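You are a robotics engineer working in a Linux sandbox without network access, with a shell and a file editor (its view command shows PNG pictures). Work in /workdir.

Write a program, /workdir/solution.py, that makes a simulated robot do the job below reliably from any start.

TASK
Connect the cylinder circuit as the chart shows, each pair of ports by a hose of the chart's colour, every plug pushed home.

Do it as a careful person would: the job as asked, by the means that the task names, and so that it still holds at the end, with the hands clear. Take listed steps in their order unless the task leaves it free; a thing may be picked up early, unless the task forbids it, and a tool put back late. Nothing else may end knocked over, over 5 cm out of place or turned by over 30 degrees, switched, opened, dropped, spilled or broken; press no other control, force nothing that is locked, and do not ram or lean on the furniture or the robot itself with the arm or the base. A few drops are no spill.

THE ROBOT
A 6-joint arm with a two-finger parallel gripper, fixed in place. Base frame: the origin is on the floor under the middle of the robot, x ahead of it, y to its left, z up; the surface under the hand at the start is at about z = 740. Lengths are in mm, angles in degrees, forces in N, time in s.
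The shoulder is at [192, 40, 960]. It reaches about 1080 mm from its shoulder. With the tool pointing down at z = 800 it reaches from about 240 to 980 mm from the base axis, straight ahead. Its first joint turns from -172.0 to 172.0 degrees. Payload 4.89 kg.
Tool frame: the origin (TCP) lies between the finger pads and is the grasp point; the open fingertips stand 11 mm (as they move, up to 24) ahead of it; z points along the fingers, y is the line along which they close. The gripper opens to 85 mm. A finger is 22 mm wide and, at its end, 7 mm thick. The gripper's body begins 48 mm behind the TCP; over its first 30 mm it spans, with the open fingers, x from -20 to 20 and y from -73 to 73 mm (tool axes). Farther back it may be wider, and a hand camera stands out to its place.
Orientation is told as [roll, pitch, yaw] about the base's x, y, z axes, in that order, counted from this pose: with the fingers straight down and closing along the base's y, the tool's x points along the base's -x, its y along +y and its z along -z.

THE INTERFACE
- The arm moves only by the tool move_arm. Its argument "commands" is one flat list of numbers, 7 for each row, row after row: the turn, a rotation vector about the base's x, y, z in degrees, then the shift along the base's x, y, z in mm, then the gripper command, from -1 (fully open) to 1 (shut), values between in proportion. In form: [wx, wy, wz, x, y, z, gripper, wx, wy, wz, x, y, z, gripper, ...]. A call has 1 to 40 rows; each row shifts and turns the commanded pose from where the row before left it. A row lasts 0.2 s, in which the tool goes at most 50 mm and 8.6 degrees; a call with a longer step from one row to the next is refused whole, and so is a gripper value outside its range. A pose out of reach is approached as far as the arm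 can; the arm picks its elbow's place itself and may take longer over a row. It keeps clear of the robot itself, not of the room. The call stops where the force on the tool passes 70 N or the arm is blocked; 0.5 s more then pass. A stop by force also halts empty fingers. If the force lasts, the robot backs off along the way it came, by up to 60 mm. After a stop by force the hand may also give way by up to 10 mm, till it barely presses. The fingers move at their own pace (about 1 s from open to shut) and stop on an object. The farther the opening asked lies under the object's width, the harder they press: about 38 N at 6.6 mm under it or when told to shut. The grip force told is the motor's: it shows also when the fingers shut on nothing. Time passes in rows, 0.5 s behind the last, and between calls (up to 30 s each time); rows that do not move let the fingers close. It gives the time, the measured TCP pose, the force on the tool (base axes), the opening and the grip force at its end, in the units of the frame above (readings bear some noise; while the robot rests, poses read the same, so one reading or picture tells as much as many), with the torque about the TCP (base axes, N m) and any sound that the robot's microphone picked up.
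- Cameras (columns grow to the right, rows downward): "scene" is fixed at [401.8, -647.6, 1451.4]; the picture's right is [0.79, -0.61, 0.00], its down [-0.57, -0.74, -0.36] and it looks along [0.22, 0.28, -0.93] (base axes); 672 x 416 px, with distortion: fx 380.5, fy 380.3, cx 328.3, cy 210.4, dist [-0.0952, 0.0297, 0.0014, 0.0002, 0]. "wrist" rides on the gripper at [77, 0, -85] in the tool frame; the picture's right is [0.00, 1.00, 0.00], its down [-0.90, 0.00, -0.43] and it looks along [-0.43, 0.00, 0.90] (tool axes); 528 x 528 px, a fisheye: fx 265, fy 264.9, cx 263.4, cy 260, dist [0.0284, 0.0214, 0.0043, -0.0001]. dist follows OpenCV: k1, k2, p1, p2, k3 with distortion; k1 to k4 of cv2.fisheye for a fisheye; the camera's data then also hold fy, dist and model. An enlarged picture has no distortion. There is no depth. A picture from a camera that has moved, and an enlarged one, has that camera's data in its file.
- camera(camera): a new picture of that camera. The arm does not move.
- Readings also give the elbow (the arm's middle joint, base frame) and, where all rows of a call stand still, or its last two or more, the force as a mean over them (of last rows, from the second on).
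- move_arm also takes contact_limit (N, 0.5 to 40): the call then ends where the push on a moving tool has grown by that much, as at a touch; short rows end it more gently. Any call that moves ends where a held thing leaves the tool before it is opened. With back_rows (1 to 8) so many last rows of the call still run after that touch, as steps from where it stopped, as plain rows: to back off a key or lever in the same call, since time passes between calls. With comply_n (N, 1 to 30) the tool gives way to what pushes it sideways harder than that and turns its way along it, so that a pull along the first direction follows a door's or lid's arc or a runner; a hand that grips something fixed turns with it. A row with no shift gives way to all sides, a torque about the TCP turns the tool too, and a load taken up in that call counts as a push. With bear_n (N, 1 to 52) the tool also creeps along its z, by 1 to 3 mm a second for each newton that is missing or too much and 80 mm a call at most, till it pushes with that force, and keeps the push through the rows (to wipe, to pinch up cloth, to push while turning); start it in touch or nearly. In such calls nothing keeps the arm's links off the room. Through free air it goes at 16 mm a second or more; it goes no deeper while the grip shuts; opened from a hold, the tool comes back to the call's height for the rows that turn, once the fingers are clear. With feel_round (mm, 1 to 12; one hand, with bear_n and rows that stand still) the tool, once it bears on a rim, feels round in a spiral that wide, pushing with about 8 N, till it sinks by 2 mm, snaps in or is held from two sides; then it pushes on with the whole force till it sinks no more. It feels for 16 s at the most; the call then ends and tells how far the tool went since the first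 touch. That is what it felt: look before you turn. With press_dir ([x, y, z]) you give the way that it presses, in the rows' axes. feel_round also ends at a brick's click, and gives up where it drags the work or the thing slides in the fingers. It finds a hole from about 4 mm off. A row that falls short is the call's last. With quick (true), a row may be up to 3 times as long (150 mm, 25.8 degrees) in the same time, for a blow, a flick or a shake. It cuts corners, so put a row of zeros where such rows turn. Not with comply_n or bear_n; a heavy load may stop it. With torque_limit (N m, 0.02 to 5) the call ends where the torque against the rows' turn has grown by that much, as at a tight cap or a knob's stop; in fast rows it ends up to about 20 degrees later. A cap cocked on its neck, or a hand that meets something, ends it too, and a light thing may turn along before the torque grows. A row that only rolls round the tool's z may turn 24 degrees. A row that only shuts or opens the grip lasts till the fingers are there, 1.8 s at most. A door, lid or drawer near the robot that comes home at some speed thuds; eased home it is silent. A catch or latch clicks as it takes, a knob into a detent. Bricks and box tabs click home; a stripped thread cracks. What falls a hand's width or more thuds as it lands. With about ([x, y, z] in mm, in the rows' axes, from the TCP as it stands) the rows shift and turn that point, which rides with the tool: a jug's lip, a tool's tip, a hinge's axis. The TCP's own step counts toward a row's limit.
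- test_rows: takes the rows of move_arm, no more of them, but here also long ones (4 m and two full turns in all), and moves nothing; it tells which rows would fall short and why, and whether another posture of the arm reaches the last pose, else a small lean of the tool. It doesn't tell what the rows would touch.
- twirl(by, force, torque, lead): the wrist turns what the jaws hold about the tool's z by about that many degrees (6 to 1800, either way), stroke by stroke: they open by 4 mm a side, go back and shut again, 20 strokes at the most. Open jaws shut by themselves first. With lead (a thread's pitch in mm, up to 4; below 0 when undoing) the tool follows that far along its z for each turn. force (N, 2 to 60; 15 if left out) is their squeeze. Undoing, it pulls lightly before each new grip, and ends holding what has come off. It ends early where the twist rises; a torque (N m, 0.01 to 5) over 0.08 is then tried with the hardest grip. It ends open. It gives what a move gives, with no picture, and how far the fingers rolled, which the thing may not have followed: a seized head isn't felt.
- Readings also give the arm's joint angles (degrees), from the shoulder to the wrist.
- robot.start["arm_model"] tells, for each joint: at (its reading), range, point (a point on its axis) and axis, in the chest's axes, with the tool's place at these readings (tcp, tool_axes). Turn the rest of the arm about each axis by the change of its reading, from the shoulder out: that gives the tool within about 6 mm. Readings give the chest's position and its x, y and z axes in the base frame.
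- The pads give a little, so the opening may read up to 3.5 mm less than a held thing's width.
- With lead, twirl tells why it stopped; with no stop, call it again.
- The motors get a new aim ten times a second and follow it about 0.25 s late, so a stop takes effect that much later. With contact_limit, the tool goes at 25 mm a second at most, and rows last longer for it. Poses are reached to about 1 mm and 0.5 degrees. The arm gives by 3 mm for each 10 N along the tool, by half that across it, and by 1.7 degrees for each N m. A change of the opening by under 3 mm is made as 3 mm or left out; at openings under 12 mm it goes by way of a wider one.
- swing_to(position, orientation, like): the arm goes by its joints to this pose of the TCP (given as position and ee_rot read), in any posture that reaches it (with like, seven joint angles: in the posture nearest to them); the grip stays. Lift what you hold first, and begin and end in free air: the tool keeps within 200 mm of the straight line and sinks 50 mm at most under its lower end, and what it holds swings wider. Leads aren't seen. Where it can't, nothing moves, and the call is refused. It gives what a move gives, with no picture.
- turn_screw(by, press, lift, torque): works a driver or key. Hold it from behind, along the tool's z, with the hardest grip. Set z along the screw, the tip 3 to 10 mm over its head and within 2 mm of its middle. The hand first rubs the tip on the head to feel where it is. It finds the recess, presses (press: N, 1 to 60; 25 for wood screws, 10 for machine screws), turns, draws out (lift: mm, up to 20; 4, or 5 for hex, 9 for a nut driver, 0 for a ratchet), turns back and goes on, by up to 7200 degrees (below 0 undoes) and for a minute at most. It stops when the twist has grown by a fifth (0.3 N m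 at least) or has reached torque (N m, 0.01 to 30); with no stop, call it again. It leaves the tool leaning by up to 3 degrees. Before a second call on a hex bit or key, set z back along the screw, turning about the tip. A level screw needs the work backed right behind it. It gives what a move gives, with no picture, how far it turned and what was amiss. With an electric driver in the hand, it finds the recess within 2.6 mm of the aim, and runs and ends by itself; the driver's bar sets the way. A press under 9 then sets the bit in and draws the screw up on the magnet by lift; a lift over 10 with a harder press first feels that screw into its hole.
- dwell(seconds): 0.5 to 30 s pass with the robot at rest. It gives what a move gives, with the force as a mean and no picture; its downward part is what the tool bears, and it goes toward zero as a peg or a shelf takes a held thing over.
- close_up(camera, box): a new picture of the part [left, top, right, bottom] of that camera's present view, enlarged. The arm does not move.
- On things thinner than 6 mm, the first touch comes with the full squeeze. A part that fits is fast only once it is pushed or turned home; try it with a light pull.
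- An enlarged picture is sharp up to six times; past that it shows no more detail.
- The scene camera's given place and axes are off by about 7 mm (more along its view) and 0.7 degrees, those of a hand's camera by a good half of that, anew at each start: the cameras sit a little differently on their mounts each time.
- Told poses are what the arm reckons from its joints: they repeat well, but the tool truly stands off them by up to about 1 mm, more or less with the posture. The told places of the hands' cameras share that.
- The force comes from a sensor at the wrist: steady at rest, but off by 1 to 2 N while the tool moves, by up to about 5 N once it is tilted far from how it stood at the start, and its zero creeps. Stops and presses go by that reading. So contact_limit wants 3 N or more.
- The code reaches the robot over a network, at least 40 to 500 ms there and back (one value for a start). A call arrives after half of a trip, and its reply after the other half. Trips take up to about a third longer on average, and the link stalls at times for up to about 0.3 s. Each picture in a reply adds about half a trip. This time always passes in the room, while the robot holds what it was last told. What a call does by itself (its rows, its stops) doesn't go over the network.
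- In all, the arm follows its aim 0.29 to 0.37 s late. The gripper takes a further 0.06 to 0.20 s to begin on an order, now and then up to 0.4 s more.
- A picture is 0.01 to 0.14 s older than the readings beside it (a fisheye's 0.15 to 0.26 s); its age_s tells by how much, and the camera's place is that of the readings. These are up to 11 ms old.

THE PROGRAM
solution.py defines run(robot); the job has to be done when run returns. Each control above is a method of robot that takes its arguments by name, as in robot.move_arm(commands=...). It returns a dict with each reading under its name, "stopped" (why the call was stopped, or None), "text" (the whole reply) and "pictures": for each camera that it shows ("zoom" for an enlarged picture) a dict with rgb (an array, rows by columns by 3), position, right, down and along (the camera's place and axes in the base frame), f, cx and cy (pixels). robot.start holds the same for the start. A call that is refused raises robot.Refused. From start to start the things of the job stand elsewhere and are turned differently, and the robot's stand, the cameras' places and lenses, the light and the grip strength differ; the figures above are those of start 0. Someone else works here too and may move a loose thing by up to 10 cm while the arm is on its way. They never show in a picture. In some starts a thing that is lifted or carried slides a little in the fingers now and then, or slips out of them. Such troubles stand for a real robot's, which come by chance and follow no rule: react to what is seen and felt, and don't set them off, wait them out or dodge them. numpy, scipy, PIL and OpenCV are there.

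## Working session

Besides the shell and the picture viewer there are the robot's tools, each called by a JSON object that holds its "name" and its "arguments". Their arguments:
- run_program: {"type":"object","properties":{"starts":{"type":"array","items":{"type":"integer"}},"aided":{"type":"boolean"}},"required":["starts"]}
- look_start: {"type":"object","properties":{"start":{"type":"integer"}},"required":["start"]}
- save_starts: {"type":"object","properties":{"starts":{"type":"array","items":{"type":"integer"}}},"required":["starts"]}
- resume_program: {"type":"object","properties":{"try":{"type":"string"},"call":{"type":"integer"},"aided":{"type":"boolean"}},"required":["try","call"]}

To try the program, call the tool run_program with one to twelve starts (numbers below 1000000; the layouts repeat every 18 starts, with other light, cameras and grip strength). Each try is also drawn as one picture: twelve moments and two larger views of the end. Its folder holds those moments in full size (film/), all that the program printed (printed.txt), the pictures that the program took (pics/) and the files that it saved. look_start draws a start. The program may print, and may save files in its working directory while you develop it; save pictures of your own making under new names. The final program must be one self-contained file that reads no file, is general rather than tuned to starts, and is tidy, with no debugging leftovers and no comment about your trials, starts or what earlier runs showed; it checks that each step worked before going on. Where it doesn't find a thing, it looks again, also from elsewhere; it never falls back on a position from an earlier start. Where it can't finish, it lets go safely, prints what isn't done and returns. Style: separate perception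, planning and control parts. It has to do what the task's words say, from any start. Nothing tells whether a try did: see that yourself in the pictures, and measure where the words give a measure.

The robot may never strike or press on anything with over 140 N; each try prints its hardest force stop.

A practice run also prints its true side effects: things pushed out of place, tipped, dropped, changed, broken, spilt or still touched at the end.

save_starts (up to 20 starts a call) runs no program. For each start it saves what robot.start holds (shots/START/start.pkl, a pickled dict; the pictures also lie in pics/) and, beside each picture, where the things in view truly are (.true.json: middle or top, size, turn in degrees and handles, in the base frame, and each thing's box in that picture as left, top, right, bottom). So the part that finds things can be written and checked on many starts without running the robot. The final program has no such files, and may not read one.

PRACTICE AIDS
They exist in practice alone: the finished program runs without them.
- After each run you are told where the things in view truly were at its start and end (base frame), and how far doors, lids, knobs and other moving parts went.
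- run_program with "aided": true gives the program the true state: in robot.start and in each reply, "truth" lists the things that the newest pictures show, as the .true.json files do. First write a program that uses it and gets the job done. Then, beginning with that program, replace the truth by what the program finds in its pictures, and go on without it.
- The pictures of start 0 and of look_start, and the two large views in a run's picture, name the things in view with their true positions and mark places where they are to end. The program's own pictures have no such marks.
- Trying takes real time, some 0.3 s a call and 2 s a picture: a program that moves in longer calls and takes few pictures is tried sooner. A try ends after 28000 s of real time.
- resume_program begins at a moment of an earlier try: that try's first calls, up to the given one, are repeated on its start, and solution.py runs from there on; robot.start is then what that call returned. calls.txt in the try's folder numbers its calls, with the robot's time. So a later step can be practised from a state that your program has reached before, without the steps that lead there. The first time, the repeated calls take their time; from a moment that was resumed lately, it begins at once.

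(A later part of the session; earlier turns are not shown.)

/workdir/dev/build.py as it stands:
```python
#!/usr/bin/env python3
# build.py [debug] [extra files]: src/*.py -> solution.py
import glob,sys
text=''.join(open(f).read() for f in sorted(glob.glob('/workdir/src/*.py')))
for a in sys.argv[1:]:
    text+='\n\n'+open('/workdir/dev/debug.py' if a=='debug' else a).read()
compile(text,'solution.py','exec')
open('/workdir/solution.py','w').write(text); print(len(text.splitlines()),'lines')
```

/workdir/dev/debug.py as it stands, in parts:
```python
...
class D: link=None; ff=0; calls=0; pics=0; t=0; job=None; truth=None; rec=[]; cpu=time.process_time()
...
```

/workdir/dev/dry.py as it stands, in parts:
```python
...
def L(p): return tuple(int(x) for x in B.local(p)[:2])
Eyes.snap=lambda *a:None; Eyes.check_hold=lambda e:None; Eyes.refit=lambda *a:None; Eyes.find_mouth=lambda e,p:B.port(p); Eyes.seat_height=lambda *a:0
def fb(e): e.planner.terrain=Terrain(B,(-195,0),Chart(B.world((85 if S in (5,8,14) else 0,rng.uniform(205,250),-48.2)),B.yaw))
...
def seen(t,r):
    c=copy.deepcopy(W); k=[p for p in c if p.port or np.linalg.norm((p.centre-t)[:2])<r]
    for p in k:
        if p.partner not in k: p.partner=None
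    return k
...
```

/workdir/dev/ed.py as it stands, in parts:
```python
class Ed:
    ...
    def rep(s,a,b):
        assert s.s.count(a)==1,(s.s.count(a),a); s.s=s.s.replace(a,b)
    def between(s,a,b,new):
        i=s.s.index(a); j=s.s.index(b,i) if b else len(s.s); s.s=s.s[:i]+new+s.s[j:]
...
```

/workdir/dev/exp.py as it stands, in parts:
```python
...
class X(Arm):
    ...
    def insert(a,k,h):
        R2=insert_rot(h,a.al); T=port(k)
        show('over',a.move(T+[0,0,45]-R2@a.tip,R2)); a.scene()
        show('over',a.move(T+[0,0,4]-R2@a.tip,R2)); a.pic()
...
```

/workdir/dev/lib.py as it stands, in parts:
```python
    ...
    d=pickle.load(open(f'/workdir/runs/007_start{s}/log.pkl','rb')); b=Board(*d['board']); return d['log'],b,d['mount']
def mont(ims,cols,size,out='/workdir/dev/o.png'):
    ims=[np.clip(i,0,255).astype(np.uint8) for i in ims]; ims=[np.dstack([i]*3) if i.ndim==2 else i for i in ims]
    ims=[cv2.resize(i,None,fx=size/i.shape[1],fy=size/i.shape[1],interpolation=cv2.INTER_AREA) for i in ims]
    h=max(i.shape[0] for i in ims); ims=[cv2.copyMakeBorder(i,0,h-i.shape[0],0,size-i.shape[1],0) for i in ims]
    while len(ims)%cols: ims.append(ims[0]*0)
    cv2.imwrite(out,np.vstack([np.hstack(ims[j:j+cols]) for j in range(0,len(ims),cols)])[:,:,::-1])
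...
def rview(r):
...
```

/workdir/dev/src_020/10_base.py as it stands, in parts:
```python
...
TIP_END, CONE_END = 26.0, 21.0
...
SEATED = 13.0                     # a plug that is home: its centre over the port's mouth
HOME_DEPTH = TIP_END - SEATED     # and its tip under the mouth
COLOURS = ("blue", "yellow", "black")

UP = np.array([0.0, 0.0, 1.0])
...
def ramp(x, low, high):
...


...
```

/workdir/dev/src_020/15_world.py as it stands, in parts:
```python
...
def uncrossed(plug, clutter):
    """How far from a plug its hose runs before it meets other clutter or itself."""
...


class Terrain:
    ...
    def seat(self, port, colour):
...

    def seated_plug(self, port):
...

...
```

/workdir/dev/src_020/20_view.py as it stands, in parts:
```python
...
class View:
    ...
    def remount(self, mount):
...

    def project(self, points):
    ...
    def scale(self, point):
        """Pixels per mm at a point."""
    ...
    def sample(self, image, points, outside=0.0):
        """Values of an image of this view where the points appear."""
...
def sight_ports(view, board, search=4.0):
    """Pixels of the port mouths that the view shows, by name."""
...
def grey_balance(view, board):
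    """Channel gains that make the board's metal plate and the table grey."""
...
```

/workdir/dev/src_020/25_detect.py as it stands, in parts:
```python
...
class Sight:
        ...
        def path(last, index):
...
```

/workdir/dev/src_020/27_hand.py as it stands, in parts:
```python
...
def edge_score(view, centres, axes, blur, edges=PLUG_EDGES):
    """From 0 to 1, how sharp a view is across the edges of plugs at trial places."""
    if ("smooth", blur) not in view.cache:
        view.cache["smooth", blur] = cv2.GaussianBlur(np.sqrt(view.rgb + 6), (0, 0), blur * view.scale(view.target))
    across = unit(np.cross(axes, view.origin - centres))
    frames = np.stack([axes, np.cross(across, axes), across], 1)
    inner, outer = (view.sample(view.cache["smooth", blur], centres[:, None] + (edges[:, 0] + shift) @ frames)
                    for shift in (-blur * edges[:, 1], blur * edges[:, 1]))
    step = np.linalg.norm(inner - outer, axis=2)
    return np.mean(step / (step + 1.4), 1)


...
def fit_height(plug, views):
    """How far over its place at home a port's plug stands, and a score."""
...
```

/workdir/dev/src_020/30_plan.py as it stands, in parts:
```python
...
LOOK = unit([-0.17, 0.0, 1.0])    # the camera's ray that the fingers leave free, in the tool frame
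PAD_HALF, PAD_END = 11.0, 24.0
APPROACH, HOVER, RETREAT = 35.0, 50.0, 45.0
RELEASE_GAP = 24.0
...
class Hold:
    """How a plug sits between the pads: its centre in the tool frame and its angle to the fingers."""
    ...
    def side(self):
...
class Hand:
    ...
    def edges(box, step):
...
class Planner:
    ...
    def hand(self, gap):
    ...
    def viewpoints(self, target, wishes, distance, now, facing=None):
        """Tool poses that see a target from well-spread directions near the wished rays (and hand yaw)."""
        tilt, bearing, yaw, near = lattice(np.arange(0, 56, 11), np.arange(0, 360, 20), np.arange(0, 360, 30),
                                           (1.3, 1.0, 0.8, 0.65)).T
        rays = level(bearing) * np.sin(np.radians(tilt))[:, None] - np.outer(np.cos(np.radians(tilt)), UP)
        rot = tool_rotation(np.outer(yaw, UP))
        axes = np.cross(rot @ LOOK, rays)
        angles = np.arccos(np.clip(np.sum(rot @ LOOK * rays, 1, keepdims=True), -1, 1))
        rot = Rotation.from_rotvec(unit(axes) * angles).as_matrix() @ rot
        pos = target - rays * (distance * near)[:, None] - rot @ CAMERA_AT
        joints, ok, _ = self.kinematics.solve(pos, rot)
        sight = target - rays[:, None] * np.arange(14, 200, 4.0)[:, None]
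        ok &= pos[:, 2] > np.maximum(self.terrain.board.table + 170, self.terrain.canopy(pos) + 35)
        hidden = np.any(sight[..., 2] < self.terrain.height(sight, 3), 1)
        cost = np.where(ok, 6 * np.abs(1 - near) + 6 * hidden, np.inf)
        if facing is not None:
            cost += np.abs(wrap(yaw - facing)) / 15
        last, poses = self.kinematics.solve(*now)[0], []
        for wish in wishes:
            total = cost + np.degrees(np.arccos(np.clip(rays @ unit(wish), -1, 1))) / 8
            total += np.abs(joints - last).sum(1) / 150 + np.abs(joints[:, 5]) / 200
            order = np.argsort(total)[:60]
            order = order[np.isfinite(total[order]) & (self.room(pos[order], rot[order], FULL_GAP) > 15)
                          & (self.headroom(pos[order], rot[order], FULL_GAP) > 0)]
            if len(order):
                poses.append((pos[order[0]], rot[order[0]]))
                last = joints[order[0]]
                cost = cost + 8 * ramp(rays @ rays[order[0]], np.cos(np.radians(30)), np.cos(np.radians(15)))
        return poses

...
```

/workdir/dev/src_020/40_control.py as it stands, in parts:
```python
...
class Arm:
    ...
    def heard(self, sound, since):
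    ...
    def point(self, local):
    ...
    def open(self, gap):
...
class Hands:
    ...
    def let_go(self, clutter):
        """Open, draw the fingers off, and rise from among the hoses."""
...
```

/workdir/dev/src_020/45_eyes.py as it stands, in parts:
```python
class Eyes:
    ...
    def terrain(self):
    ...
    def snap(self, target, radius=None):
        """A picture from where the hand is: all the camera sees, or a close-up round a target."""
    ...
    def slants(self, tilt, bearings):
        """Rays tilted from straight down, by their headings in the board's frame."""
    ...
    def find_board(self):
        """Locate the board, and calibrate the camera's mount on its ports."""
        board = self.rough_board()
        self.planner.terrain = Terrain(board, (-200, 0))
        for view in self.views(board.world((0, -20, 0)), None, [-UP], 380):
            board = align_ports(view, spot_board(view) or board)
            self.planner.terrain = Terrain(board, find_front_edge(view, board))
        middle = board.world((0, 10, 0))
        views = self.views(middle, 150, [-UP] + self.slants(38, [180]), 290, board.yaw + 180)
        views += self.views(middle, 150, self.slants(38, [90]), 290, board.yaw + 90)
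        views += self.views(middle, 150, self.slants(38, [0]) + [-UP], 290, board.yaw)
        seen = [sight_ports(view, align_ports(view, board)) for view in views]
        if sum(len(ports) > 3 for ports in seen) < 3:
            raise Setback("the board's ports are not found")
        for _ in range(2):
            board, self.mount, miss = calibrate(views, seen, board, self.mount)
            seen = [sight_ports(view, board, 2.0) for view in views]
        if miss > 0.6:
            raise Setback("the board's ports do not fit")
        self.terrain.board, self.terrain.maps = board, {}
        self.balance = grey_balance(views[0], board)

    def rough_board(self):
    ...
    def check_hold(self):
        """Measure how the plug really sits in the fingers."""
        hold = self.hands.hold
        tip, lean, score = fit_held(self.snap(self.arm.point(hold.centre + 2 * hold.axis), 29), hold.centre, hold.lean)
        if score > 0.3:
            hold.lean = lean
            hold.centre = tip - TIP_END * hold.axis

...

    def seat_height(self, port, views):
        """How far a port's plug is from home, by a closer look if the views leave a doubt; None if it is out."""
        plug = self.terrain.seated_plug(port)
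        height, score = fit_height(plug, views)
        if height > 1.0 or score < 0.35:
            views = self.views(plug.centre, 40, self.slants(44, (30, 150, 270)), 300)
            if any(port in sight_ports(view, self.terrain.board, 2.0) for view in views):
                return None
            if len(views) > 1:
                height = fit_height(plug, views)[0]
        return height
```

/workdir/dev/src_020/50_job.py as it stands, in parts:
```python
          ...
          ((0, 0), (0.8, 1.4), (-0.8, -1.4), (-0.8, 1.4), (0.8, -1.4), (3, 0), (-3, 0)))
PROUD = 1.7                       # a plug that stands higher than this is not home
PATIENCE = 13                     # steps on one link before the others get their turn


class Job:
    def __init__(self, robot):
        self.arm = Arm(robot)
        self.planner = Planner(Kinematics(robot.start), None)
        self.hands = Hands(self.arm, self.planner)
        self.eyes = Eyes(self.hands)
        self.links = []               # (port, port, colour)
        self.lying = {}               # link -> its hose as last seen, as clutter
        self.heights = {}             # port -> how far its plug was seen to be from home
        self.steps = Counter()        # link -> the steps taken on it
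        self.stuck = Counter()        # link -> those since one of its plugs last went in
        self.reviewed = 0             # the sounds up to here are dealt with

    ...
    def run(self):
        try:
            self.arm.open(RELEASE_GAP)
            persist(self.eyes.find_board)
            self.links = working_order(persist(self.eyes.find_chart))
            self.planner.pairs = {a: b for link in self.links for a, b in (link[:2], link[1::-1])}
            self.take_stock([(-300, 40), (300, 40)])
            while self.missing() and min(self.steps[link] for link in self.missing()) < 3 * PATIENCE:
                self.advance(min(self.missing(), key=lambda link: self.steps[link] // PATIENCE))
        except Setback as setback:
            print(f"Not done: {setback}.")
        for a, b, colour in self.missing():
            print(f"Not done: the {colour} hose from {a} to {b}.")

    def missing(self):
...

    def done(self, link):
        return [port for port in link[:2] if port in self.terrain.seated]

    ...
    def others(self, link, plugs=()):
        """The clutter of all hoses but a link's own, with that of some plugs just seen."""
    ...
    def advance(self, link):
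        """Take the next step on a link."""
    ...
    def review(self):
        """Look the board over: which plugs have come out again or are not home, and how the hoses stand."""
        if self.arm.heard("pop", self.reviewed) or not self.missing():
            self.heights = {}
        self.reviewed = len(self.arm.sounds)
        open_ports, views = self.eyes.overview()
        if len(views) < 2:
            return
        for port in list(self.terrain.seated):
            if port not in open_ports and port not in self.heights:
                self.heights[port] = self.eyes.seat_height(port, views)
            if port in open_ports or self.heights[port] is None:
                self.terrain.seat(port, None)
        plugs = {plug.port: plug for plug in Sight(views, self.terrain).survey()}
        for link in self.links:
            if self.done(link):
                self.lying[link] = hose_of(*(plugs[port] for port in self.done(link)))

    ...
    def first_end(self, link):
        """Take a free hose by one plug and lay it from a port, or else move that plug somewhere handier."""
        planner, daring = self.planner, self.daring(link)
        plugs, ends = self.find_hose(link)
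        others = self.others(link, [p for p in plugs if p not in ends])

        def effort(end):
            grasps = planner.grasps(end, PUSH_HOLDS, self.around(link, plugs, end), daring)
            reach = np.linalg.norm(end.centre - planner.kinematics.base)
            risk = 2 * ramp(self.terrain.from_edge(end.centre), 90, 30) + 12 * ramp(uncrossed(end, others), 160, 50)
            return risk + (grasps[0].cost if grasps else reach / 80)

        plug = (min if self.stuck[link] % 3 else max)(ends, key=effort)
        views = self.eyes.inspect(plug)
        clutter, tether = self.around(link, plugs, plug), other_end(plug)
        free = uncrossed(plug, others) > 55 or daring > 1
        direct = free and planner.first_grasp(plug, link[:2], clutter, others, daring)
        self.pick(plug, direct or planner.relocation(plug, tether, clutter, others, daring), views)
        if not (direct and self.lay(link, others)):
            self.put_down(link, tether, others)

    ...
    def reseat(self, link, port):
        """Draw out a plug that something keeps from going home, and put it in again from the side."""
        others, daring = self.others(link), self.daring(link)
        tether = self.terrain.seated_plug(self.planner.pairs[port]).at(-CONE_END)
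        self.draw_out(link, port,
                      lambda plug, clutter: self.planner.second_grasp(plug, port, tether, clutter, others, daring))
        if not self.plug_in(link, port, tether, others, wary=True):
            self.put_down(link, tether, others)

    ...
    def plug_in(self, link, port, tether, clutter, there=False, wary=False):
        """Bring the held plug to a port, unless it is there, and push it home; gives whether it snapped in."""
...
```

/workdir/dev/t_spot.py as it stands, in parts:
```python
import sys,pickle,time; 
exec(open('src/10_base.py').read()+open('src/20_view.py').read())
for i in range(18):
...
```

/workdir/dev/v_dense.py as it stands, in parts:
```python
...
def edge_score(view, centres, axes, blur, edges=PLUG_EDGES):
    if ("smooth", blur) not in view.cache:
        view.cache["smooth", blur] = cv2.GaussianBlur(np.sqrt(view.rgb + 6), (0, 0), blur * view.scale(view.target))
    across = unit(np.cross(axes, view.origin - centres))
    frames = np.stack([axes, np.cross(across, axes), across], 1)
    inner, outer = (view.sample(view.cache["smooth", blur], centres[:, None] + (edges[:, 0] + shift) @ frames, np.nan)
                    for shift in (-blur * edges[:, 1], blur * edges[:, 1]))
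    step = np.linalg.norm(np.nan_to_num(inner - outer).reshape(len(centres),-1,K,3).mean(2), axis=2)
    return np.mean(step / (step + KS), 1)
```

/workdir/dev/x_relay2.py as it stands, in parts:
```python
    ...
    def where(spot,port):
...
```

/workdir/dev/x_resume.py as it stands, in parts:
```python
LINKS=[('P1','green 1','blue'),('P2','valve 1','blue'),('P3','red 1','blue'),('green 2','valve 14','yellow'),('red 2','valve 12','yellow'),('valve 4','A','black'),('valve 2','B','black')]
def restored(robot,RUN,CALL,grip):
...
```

```bash
cd /workdir && cat > dev/p.py <<'E'
import sys; sys.path.insert(0,'/workdir/dev')
from ed import Ed
with Ed('src/27_hand.py') as e:
    e.rep('''    inner, outer = (view.sample(view.cache["smooth", blur], centres[:, None] + (edges[:, 0] + shift) @ frames)
                    for shift in (-blur * edges[:, 1], blur * edges[:, 1]))
    step = np.linalg.norm(inner - outer, axis=2)
''','''    inner, outer = (view.sample(view.cache["smooth", blur], centres[:, None] + (edges[:, 0] + shift) @ frames, np.nan)
                    for shift in (-blur * edges[:, 1], blur * edges[:, 1]))
    step = np.nan_to_num(np.linalg.norm(inner - outer, axis=2))
''')
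with Ed('src/30_plan.py') as e:
    e.rep('''        cost = np.where(ok, 6 * np.abs(1 - near) + 6 * hidden, np.inf)
''','''        cramped = ramp(np.abs(joints[:, 0]), SWIVEL - 8, SWIVEL)
        cost = np.where(ok, 6 * np.abs(1 - near) + 6 * hidden + 6 * cramped, np.inf)
''')
    e.rep('''PAD_HALF, PAD_END = 11.0, 24.0
''','''SWIVEL = 108.0                    # of the first joint, beyond which the arm may meet the robot's body
PAD_HALF, PAD_END = 11.0, 24.0
''')
with Ed('src/45_eyes.py') as e:
    e.rep('''        self.balance = grey_balance(views[0], board)
''','''        self.lens.remount(self.mount)
        self.balance = grey_balance(views[0], board)
''')
    e.rep('''self.snap(self.arm.point(hold.centre + 2 * hold.axis), 29)''','''self.snap(self.arm.point(hold.centre + 2 * hold.axis), 30)''')
    e.between('    def seat_height(self',None,'''    def looks_home(self, port, views):
        """Whether views from afar leave no doubt that a port's plug is still home."""
        height, score = fit_height(self.terrain.seated_plug(port), views)
        return height <= PROUD and score >= 0.35

    def seat_height(self, port):
        """How far a port's plug is from home, seen closely from three sides; None if it is out."""
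        plug = self.terrain.seated_plug(port)
        views = self.views(plug.centre, 40, self.slants(44, (30, 150, 270)), 300)
        if any(port in sight_ports(view, self.terrain.board, 2.0) for view in views):
            return None
        return fit_height(plug, views)[0] if views else 0.0
''')
E
grep -h "take lean" runs/019*/log.txt runs/021*/log.txt | sed -E 's/.* q \[ *(-?[0-9.]+).*/\1/' | sort -n | head -5; cat > dev/t_frame.py <<'E'
exec(open('/workdir/dev/lib.py').read())
H=pickle.load(open('/workdir/dev/held.pkl','rb')); seen=set()
for r in H:
    if r['run'] in seen: continue
    seen.add(r['run']); v=rview(r); h=Hold(**r['taken']); c=v.hand[0]+v.hand[1]@(h.centre+2*h.axis)
    print(r['run'][-2:],v.project(c).round(),r['mount'].round(1),'%.1f'%v.scale(c),end=' | ' if len(seen)%2 else '\n')
E
python3 dev/t_frame.py
```

```text
-99.8
-97.9
-96.8
-95.8
-95.3
36 [233. 207.] [ 3.4  4.9  0.7 -0.1  0.1 -0.1] 8.8 | 37 [297. 233.] [-3.9  0.8 -4.9 -0.3  0.   0.1] 8.4
39 [329. 250.] [-7.6  1.3  0.8  0.3  0.2  0.1] 8.9 | 42 [244. 274.] [ 2.9 -3.1 -4.8 -0.  -0.2  0.2] 8.5
43 [272. 259.] [-0.8 -1.1  4.1 -0.7 -0.  -0.3] 9.0 | 46 [243. 254.] [ 2.1 -0.8 -4.4  0.1  0.3 -0.2] 8.5
47 [268. 252.] [-0.9 -0.8 -6.7  0.1  0.3  0.1] 8.4 | 48 [336. 218.] [-7.7  2.4 -4.5 -0.4 -0.1 -0.3] 8.5
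49 [270. 285.] [-0.4 -1.1  6.8  0.5  0.1  0.5] 9.3 | 50 [266. 256.] [ 1.1 -2.3 -8.  -0.2 -0.3  0.3] 8.3
51 [267. 227.] [ 0.6  3.8  7.4 -0.2 -0.3  0.5] 9.3 | 53 [230. 267.] [ 4.4 -1.2  2.2 -0.  -0.1  0.2] 8.9
54 [269. 293.] [-0.6 -2.5  7.5  0.1  0.   0.1] 9.3 | 56 [264. 266.] [-0.5 -0.5  8.2 -0.3  0.3  0.3] 9.3
58 [233. 253.] [ 4.1 -0.1 -1.6  0.   0.  -0. ] 8.7 | 59 [268. 254.] [-0.1 -0.2  0.1 -0.1  0.  -0.3] 8.8
60 [283. 281.] [-3.3  1.2 17.5  0.1  0.8 -0.1] 10.2 | 62 [292. 238.] [-3.7  2.8  1.9  0.3  0.4 -0.2] 9.0
63 [256. 270.] [ 1.4 -2.   1.2 -0.2 -0.   0.1] 8.8 | 64 [262. 281.] [ 1.2 -1.3  9.7 -0.2 -0.2  0. ] 9.5
66 [229. 254.] [ 3.4  0.6  1.8  0.1  0.3 -0.1] 8.9 | 67 [267. 213.] [-0.6  4.3 -0.3 -0.   0.1  0.3] 8.7
68 [291. 246.] [-0.5  0.4  1.3 -0.3 -0.8  0.9] 8.9 | 70 [269. 275.] [-0.8 -1.3  1.8  0.2  0.1  0.1] 8.9
```

```bash
cd /workdir && cat >> dev/p.py <<'E'
with Ed('src/10_base.py') as e:
    e.rep('''HOME_DEPTH = TIP_END - SEATED     # and its tip under the mouth
''','''HOME_DEPTH = TIP_END - SEATED     # and its tip under the mouth
PROUD = 1.2                       # a plug that stands this much higher is not home
''')
with Ed('src/50_job.py') as e:
    e.rep('''PROUD = 1.7                       # a plug that stands higher than this is not home
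''','')
    e.rep('''get their turn
''','''get their turn
RESEATS = 5                       # how often a link's plugs may be drawn out for standing proud
''')
    e.rep('''        self.reviewed = 0 ''','''        self.reseats = Counter()      # link -> those that were for a proud plug
        self.reviewed = 0 ''')
    e.rep('''            while self.missing() and min(self.steps[link] for link in self.missing()) < 3 * PATIENCE:
                self.advance(min(self.missing(), key=lambda link: self.steps[link] // PATIENCE))
''','''            while self.pending():
                self.advance(min(self.pending(), key=lambda link: self.steps[link] // PATIENCE))
''')
    e.rep('''    def done(self, link):
''','''    def pending(self):
        """The missing links that are worth another step."""
        return [link for link in self.missing() if self.steps[link] < 3 * PATIENCE
                and (len(self.done(link)) < 2 or self.reseats[link] < RESEATS)]

    def done(self, link):
''')
    e.rep('''        if self.arm.heard("pop", self.reviewed) or not self.missing():
            self.heights = {}
''','''        recheck = self.arm.heard("pop", self.reviewed) or not self.missing()
''')
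    e.rep('''            if port not in open_ports and port not in self.heights:
                self.heights[port] = self.eyes.seat_height(port, views)
''','''            unsure = port not in self.heights or recheck and not self.eyes.looks_home(port, views)
            if unsure and port not in open_ports:
                self.heights[port] = self.eyes.seat_height(port)
''')
    e.rep('''free = uncrossed(plug, others) > 55 or daring > 1''','''free = uncrossed(plug, others) > 55 or self.stuck[link] > 1''')
    e.rep('''        """Draw out a plug that something keeps from going home, and put it in again from the side."""
''','''        """Draw out a plug that something keeps from going home; put it in from the side, or lay it down first."""
        self.reseats[link] += 1
''')
    e.rep('''        if not self.plug_in(link, port, tether, others, wary=True):
''','''        if not (self.reseats[link] % 2 and self.plug_in(link, port, tether, others, wary=True)):
''')
E
python3 dev/p.py && python3 dev/lint.py; cat > dev/x_p1.py <<'E'
def probe(robot):
    j=restored(robot,'021_start70',355,1.0); T=j.terrain; T.seat('valve 14','yellow'); j.eyes.lens.remount(j.eyes.mount); L=LINKS[3]
    j.links=j.links[:4]; j.heights={p:0 for p in T.seated if p not in L}; j.steps[L]=2; D.link=L
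    j.hands.let_go(j.others(L)); j.review()
    while j.pending(): j.advance(j.pending()[0])
    print(j.heights,j.missing())
E
python3 dev/build.py debug dev/x_resume.py dev/x_p1.py
```

```text
2239 lines
```

{"name": "resume_program", "arguments": {"try": "021_start70", "call": 355}}

```text
start 70: the program ran to its end; ended at 1163 s after 55 calls; force stops 0; side effects: none; picture: runs/024_start70/film.png
truly, at the start (base frame, mm): blue hose middle [812.0, -79.0, 743.0]; blue hose plug middle [713.0, -87.0, 747.0], turned 104.0 degrees; blue hose plug middle [726.0, -129.0, 747.0], turned 106.0 degrees; yellow hose middle [871.0, -116.0, 743.0]; yellow hose plug middle [776.0, -146.0, 747.0], turned -59.0 degrees; yellow hose plug middle [798.0, -184.0, 747.0], turned 118.0 degrees; blue hose middle [923.0, -122.0, 745.0]; blue hose plug middle [850.0, -189.0, 747.0], turned -48.0 degrees; blue hose plug middle [884.0, -214.0, 747.0], turned -34.0 degrees; black hose middle [1008.0, -239.0, 743.0]; black hose plug middle [910.0, -255.0, 747.0], turned -66.0 degrees; black hose plug middle [926.0, -296.0, 747.0], turned 111.0 degrees; blue hose middle [357.0, -584.0, 743.0]; blue hose plug middle [367.0, -486.0, 747.0], turned -14.0 degrees; blue hose plug middle [408.0, -500.0, 747.0], turned 161.0 degrees; yellow hose middle [414.0, -598.0, 747.0]
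truly, at the end (base frame, mm): blue hose middle [600.0, -377.0, 821.0]; blue hose plug middle [646.0, -363.0, 799.0], turned 92.0 degrees; blue hose plug middle [581.0, -297.0, 799.0], turned -165.0 degrees; yellow hose middle [695.0, -305.0, 808.0]; yellow hose plug middle [752.0, -274.0, 799.0], turned -90.0 degrees; yellow hose plug middle [705.0, -326.0, 799.0], turned 148.0 degrees; blue hose middle [910.0, -114.0, 743.0]; blue hose plug middle [843.0, -185.0, 747.0], turned -26.0 degrees; blue hose plug middle [875.0, -208.0, 747.0], turned 140.0 degrees; black hose middle [758.0, -351.0, 808.0]; black hose plug middle [700.0, -380.0, 799.0], turned -149.0 degrees; black hose plug middle [814.0, -378.0, 799.0], turned 114.0 degrees; blue hose plug middle [367.0, -486.0, 747.0], turned -14.0 degrees; blue hose plug middle [408.0, -500.0, 747.0], turned 161.0 degrees; yellow hose middle [414.0, -598.0, 747.0]; yellow hose plug middle [473.0, -524.0, 748.0], turned -52.0 degrees
{'valve 4': 0, 'A': 0, 'B': 0, 'valve 2': 0, 'valve 1': 0, 'P2': 0, 'green 2': np.float64(-0.25), 'valve 14': np.float64(-0.25)} []
```

```bash
cd /workdir && dev/lg 024_start70 0 100 160 | head -30; sed -i 's/Eyes.seat_height=lambda \*a:0/Eyes.seat_height=lambda *a:0; Eyes.looks_home=lambda *a:True/' dev/dry.py; sed -i 's/D.link=L$/D.link=L; j.reseats[L]=1/' dev/x_p1.py; python3 dev/build.py debug dev/x_resume.py dev/x_p1.py
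```

```text
9 review: unseen [] LOST []
15 HEIGHT green 2 3 -0.25 s0.65 close 
21 HEIGHT valve 14 3 2.00 s0.56 close 
21 loops 2-14 n108 top69| 4-A n60 top55| 2-B n60 top54|P2- 1 n61 top56
21 RESEAT valve 14
24 take lean 40 back 0 gap 27 cost 0 rpy [0 -40 -30]
28 HEARD pop
28 held 14 35 [-0 0 0]
32 push valve 14 h -114 from [6 -16] 
48 review: unseen [] LOST []
54 HEIGHT valve 14 3 -0.25 s0.68 close 
54 loops 2-14 n58 top52| 4-A n62 top54| 2-B n59 top56|P2- 1 n62 top57
2239 lines
```

{"name": "resume_program", "arguments": {"try": "021_start70", "call": 355}}

```text
start 70: the program ran to its end; ended at 1247 s after 79 calls; force stops 0; side effects: none; picture: runs/025_start70/film.png
truly, at the start (base frame, mm): blue hose middle [812.0, -79.0, 743.0]; blue hose plug middle [713.0, -87.0, 747.0], turned 104.0 degrees; blue hose plug middle [726.0, -129.0, 747.0], turned 106.0 degrees; yellow hose middle [871.0, -116.0, 743.0]; yellow hose plug middle [776.0, -146.0, 747.0], turned -59.0 degrees; yellow hose plug middle [798.0, -184.0, 747.0], turned 118.0 degrees; blue hose middle [923.0, -122.0, 745.0]; blue hose plug middle [850.0, -189.0, 747.0], turned -48.0 degrees; blue hose plug middle [884.0, -214.0, 747.0], turned -34.0 degrees; black hose middle [1008.0, -239.0, 743.0]; black hose plug middle [910.0, -255.0, 747.0], turned -66.0 degrees; black hose plug middle [926.0, -296.0, 747.0], turned 111.0 degrees; blue hose middle [357.0, -584.0, 743.0]; blue hose plug middle [367.0, -486.0, 747.0], turned -14.0 degrees; blue hose plug middle [408.0, -500.0, 747.0], turned 161.0 degrees; yellow hose middle [414.0, -598.0, 747.0]
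truly, at the end (base frame, mm): blue hose middle [600.0, -377.0, 821.0]; blue hose plug middle [646.0, -363.0, 799.0], turned 92.0 degrees; blue hose plug middle [581.0, -297.0, 799.0], turned -165.0 degrees; yellow hose middle [689.0, -299.0, 812.0]; yellow hose plug middle [752.0, -274.0, 799.0], turned -89.0 degrees; yellow hose plug middle [705.0, -326.0, 799.0], turned 124.0 degrees; blue hose middle [910.0, -114.0, 743.0]; blue hose plug middle [843.0, -185.0, 747.0], turned -26.0 degrees; blue hose plug middle [875.0, -208.0, 747.0], turned 140.0 degrees; black hose middle [758.0, -351.0, 808.0]; black hose plug middle [700.0, -380.0, 799.0], turned -149.0 degrees; black hose plug middle [814.0, -378.0, 799.0], turned 114.0 degrees; blue hose plug middle [367.0, -486.0, 747.0], turned -14.0 degrees; blue hose plug middle [408.0, -500.0, 747.0], turned 161.0 degrees; yellow hose middle [414.0, -598.0, 747.0]; yellow hose plug middle [473.0, -524.0, 748.0], turned -52.0 degrees
{'valve 4': 0, 'A': 0, 'B': 0, 'valve 2': 0, 'valve 1': 0, 'P2': 0, 'green 2': np.float64(-0.25), 'valve 14': np.float64(-0.75)} []
```

```bash
cd /workdir; export OMP_NUM_THREADS=1; (python3 dev/dry.py 12 | cut -c1-100) & python3 dev/dry.py 9 | cut -c1-100; wait; python3 dev/build.py debug; rm -rf dev/src_026; cp -r src dev/src_026
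```

```text
12 (160, -726) steps 14 t1096 cpu23 ROOM -inf pick/travel swing | valve 4 phi145 tw-19 (-194, 150)  
9 (104, -510) steps 14 t1082 cpu23 | A phi165 tw0 (-311, 173)  h-14  valve 4 h-115  | B phi5 tw-20 (
2211 lines
```

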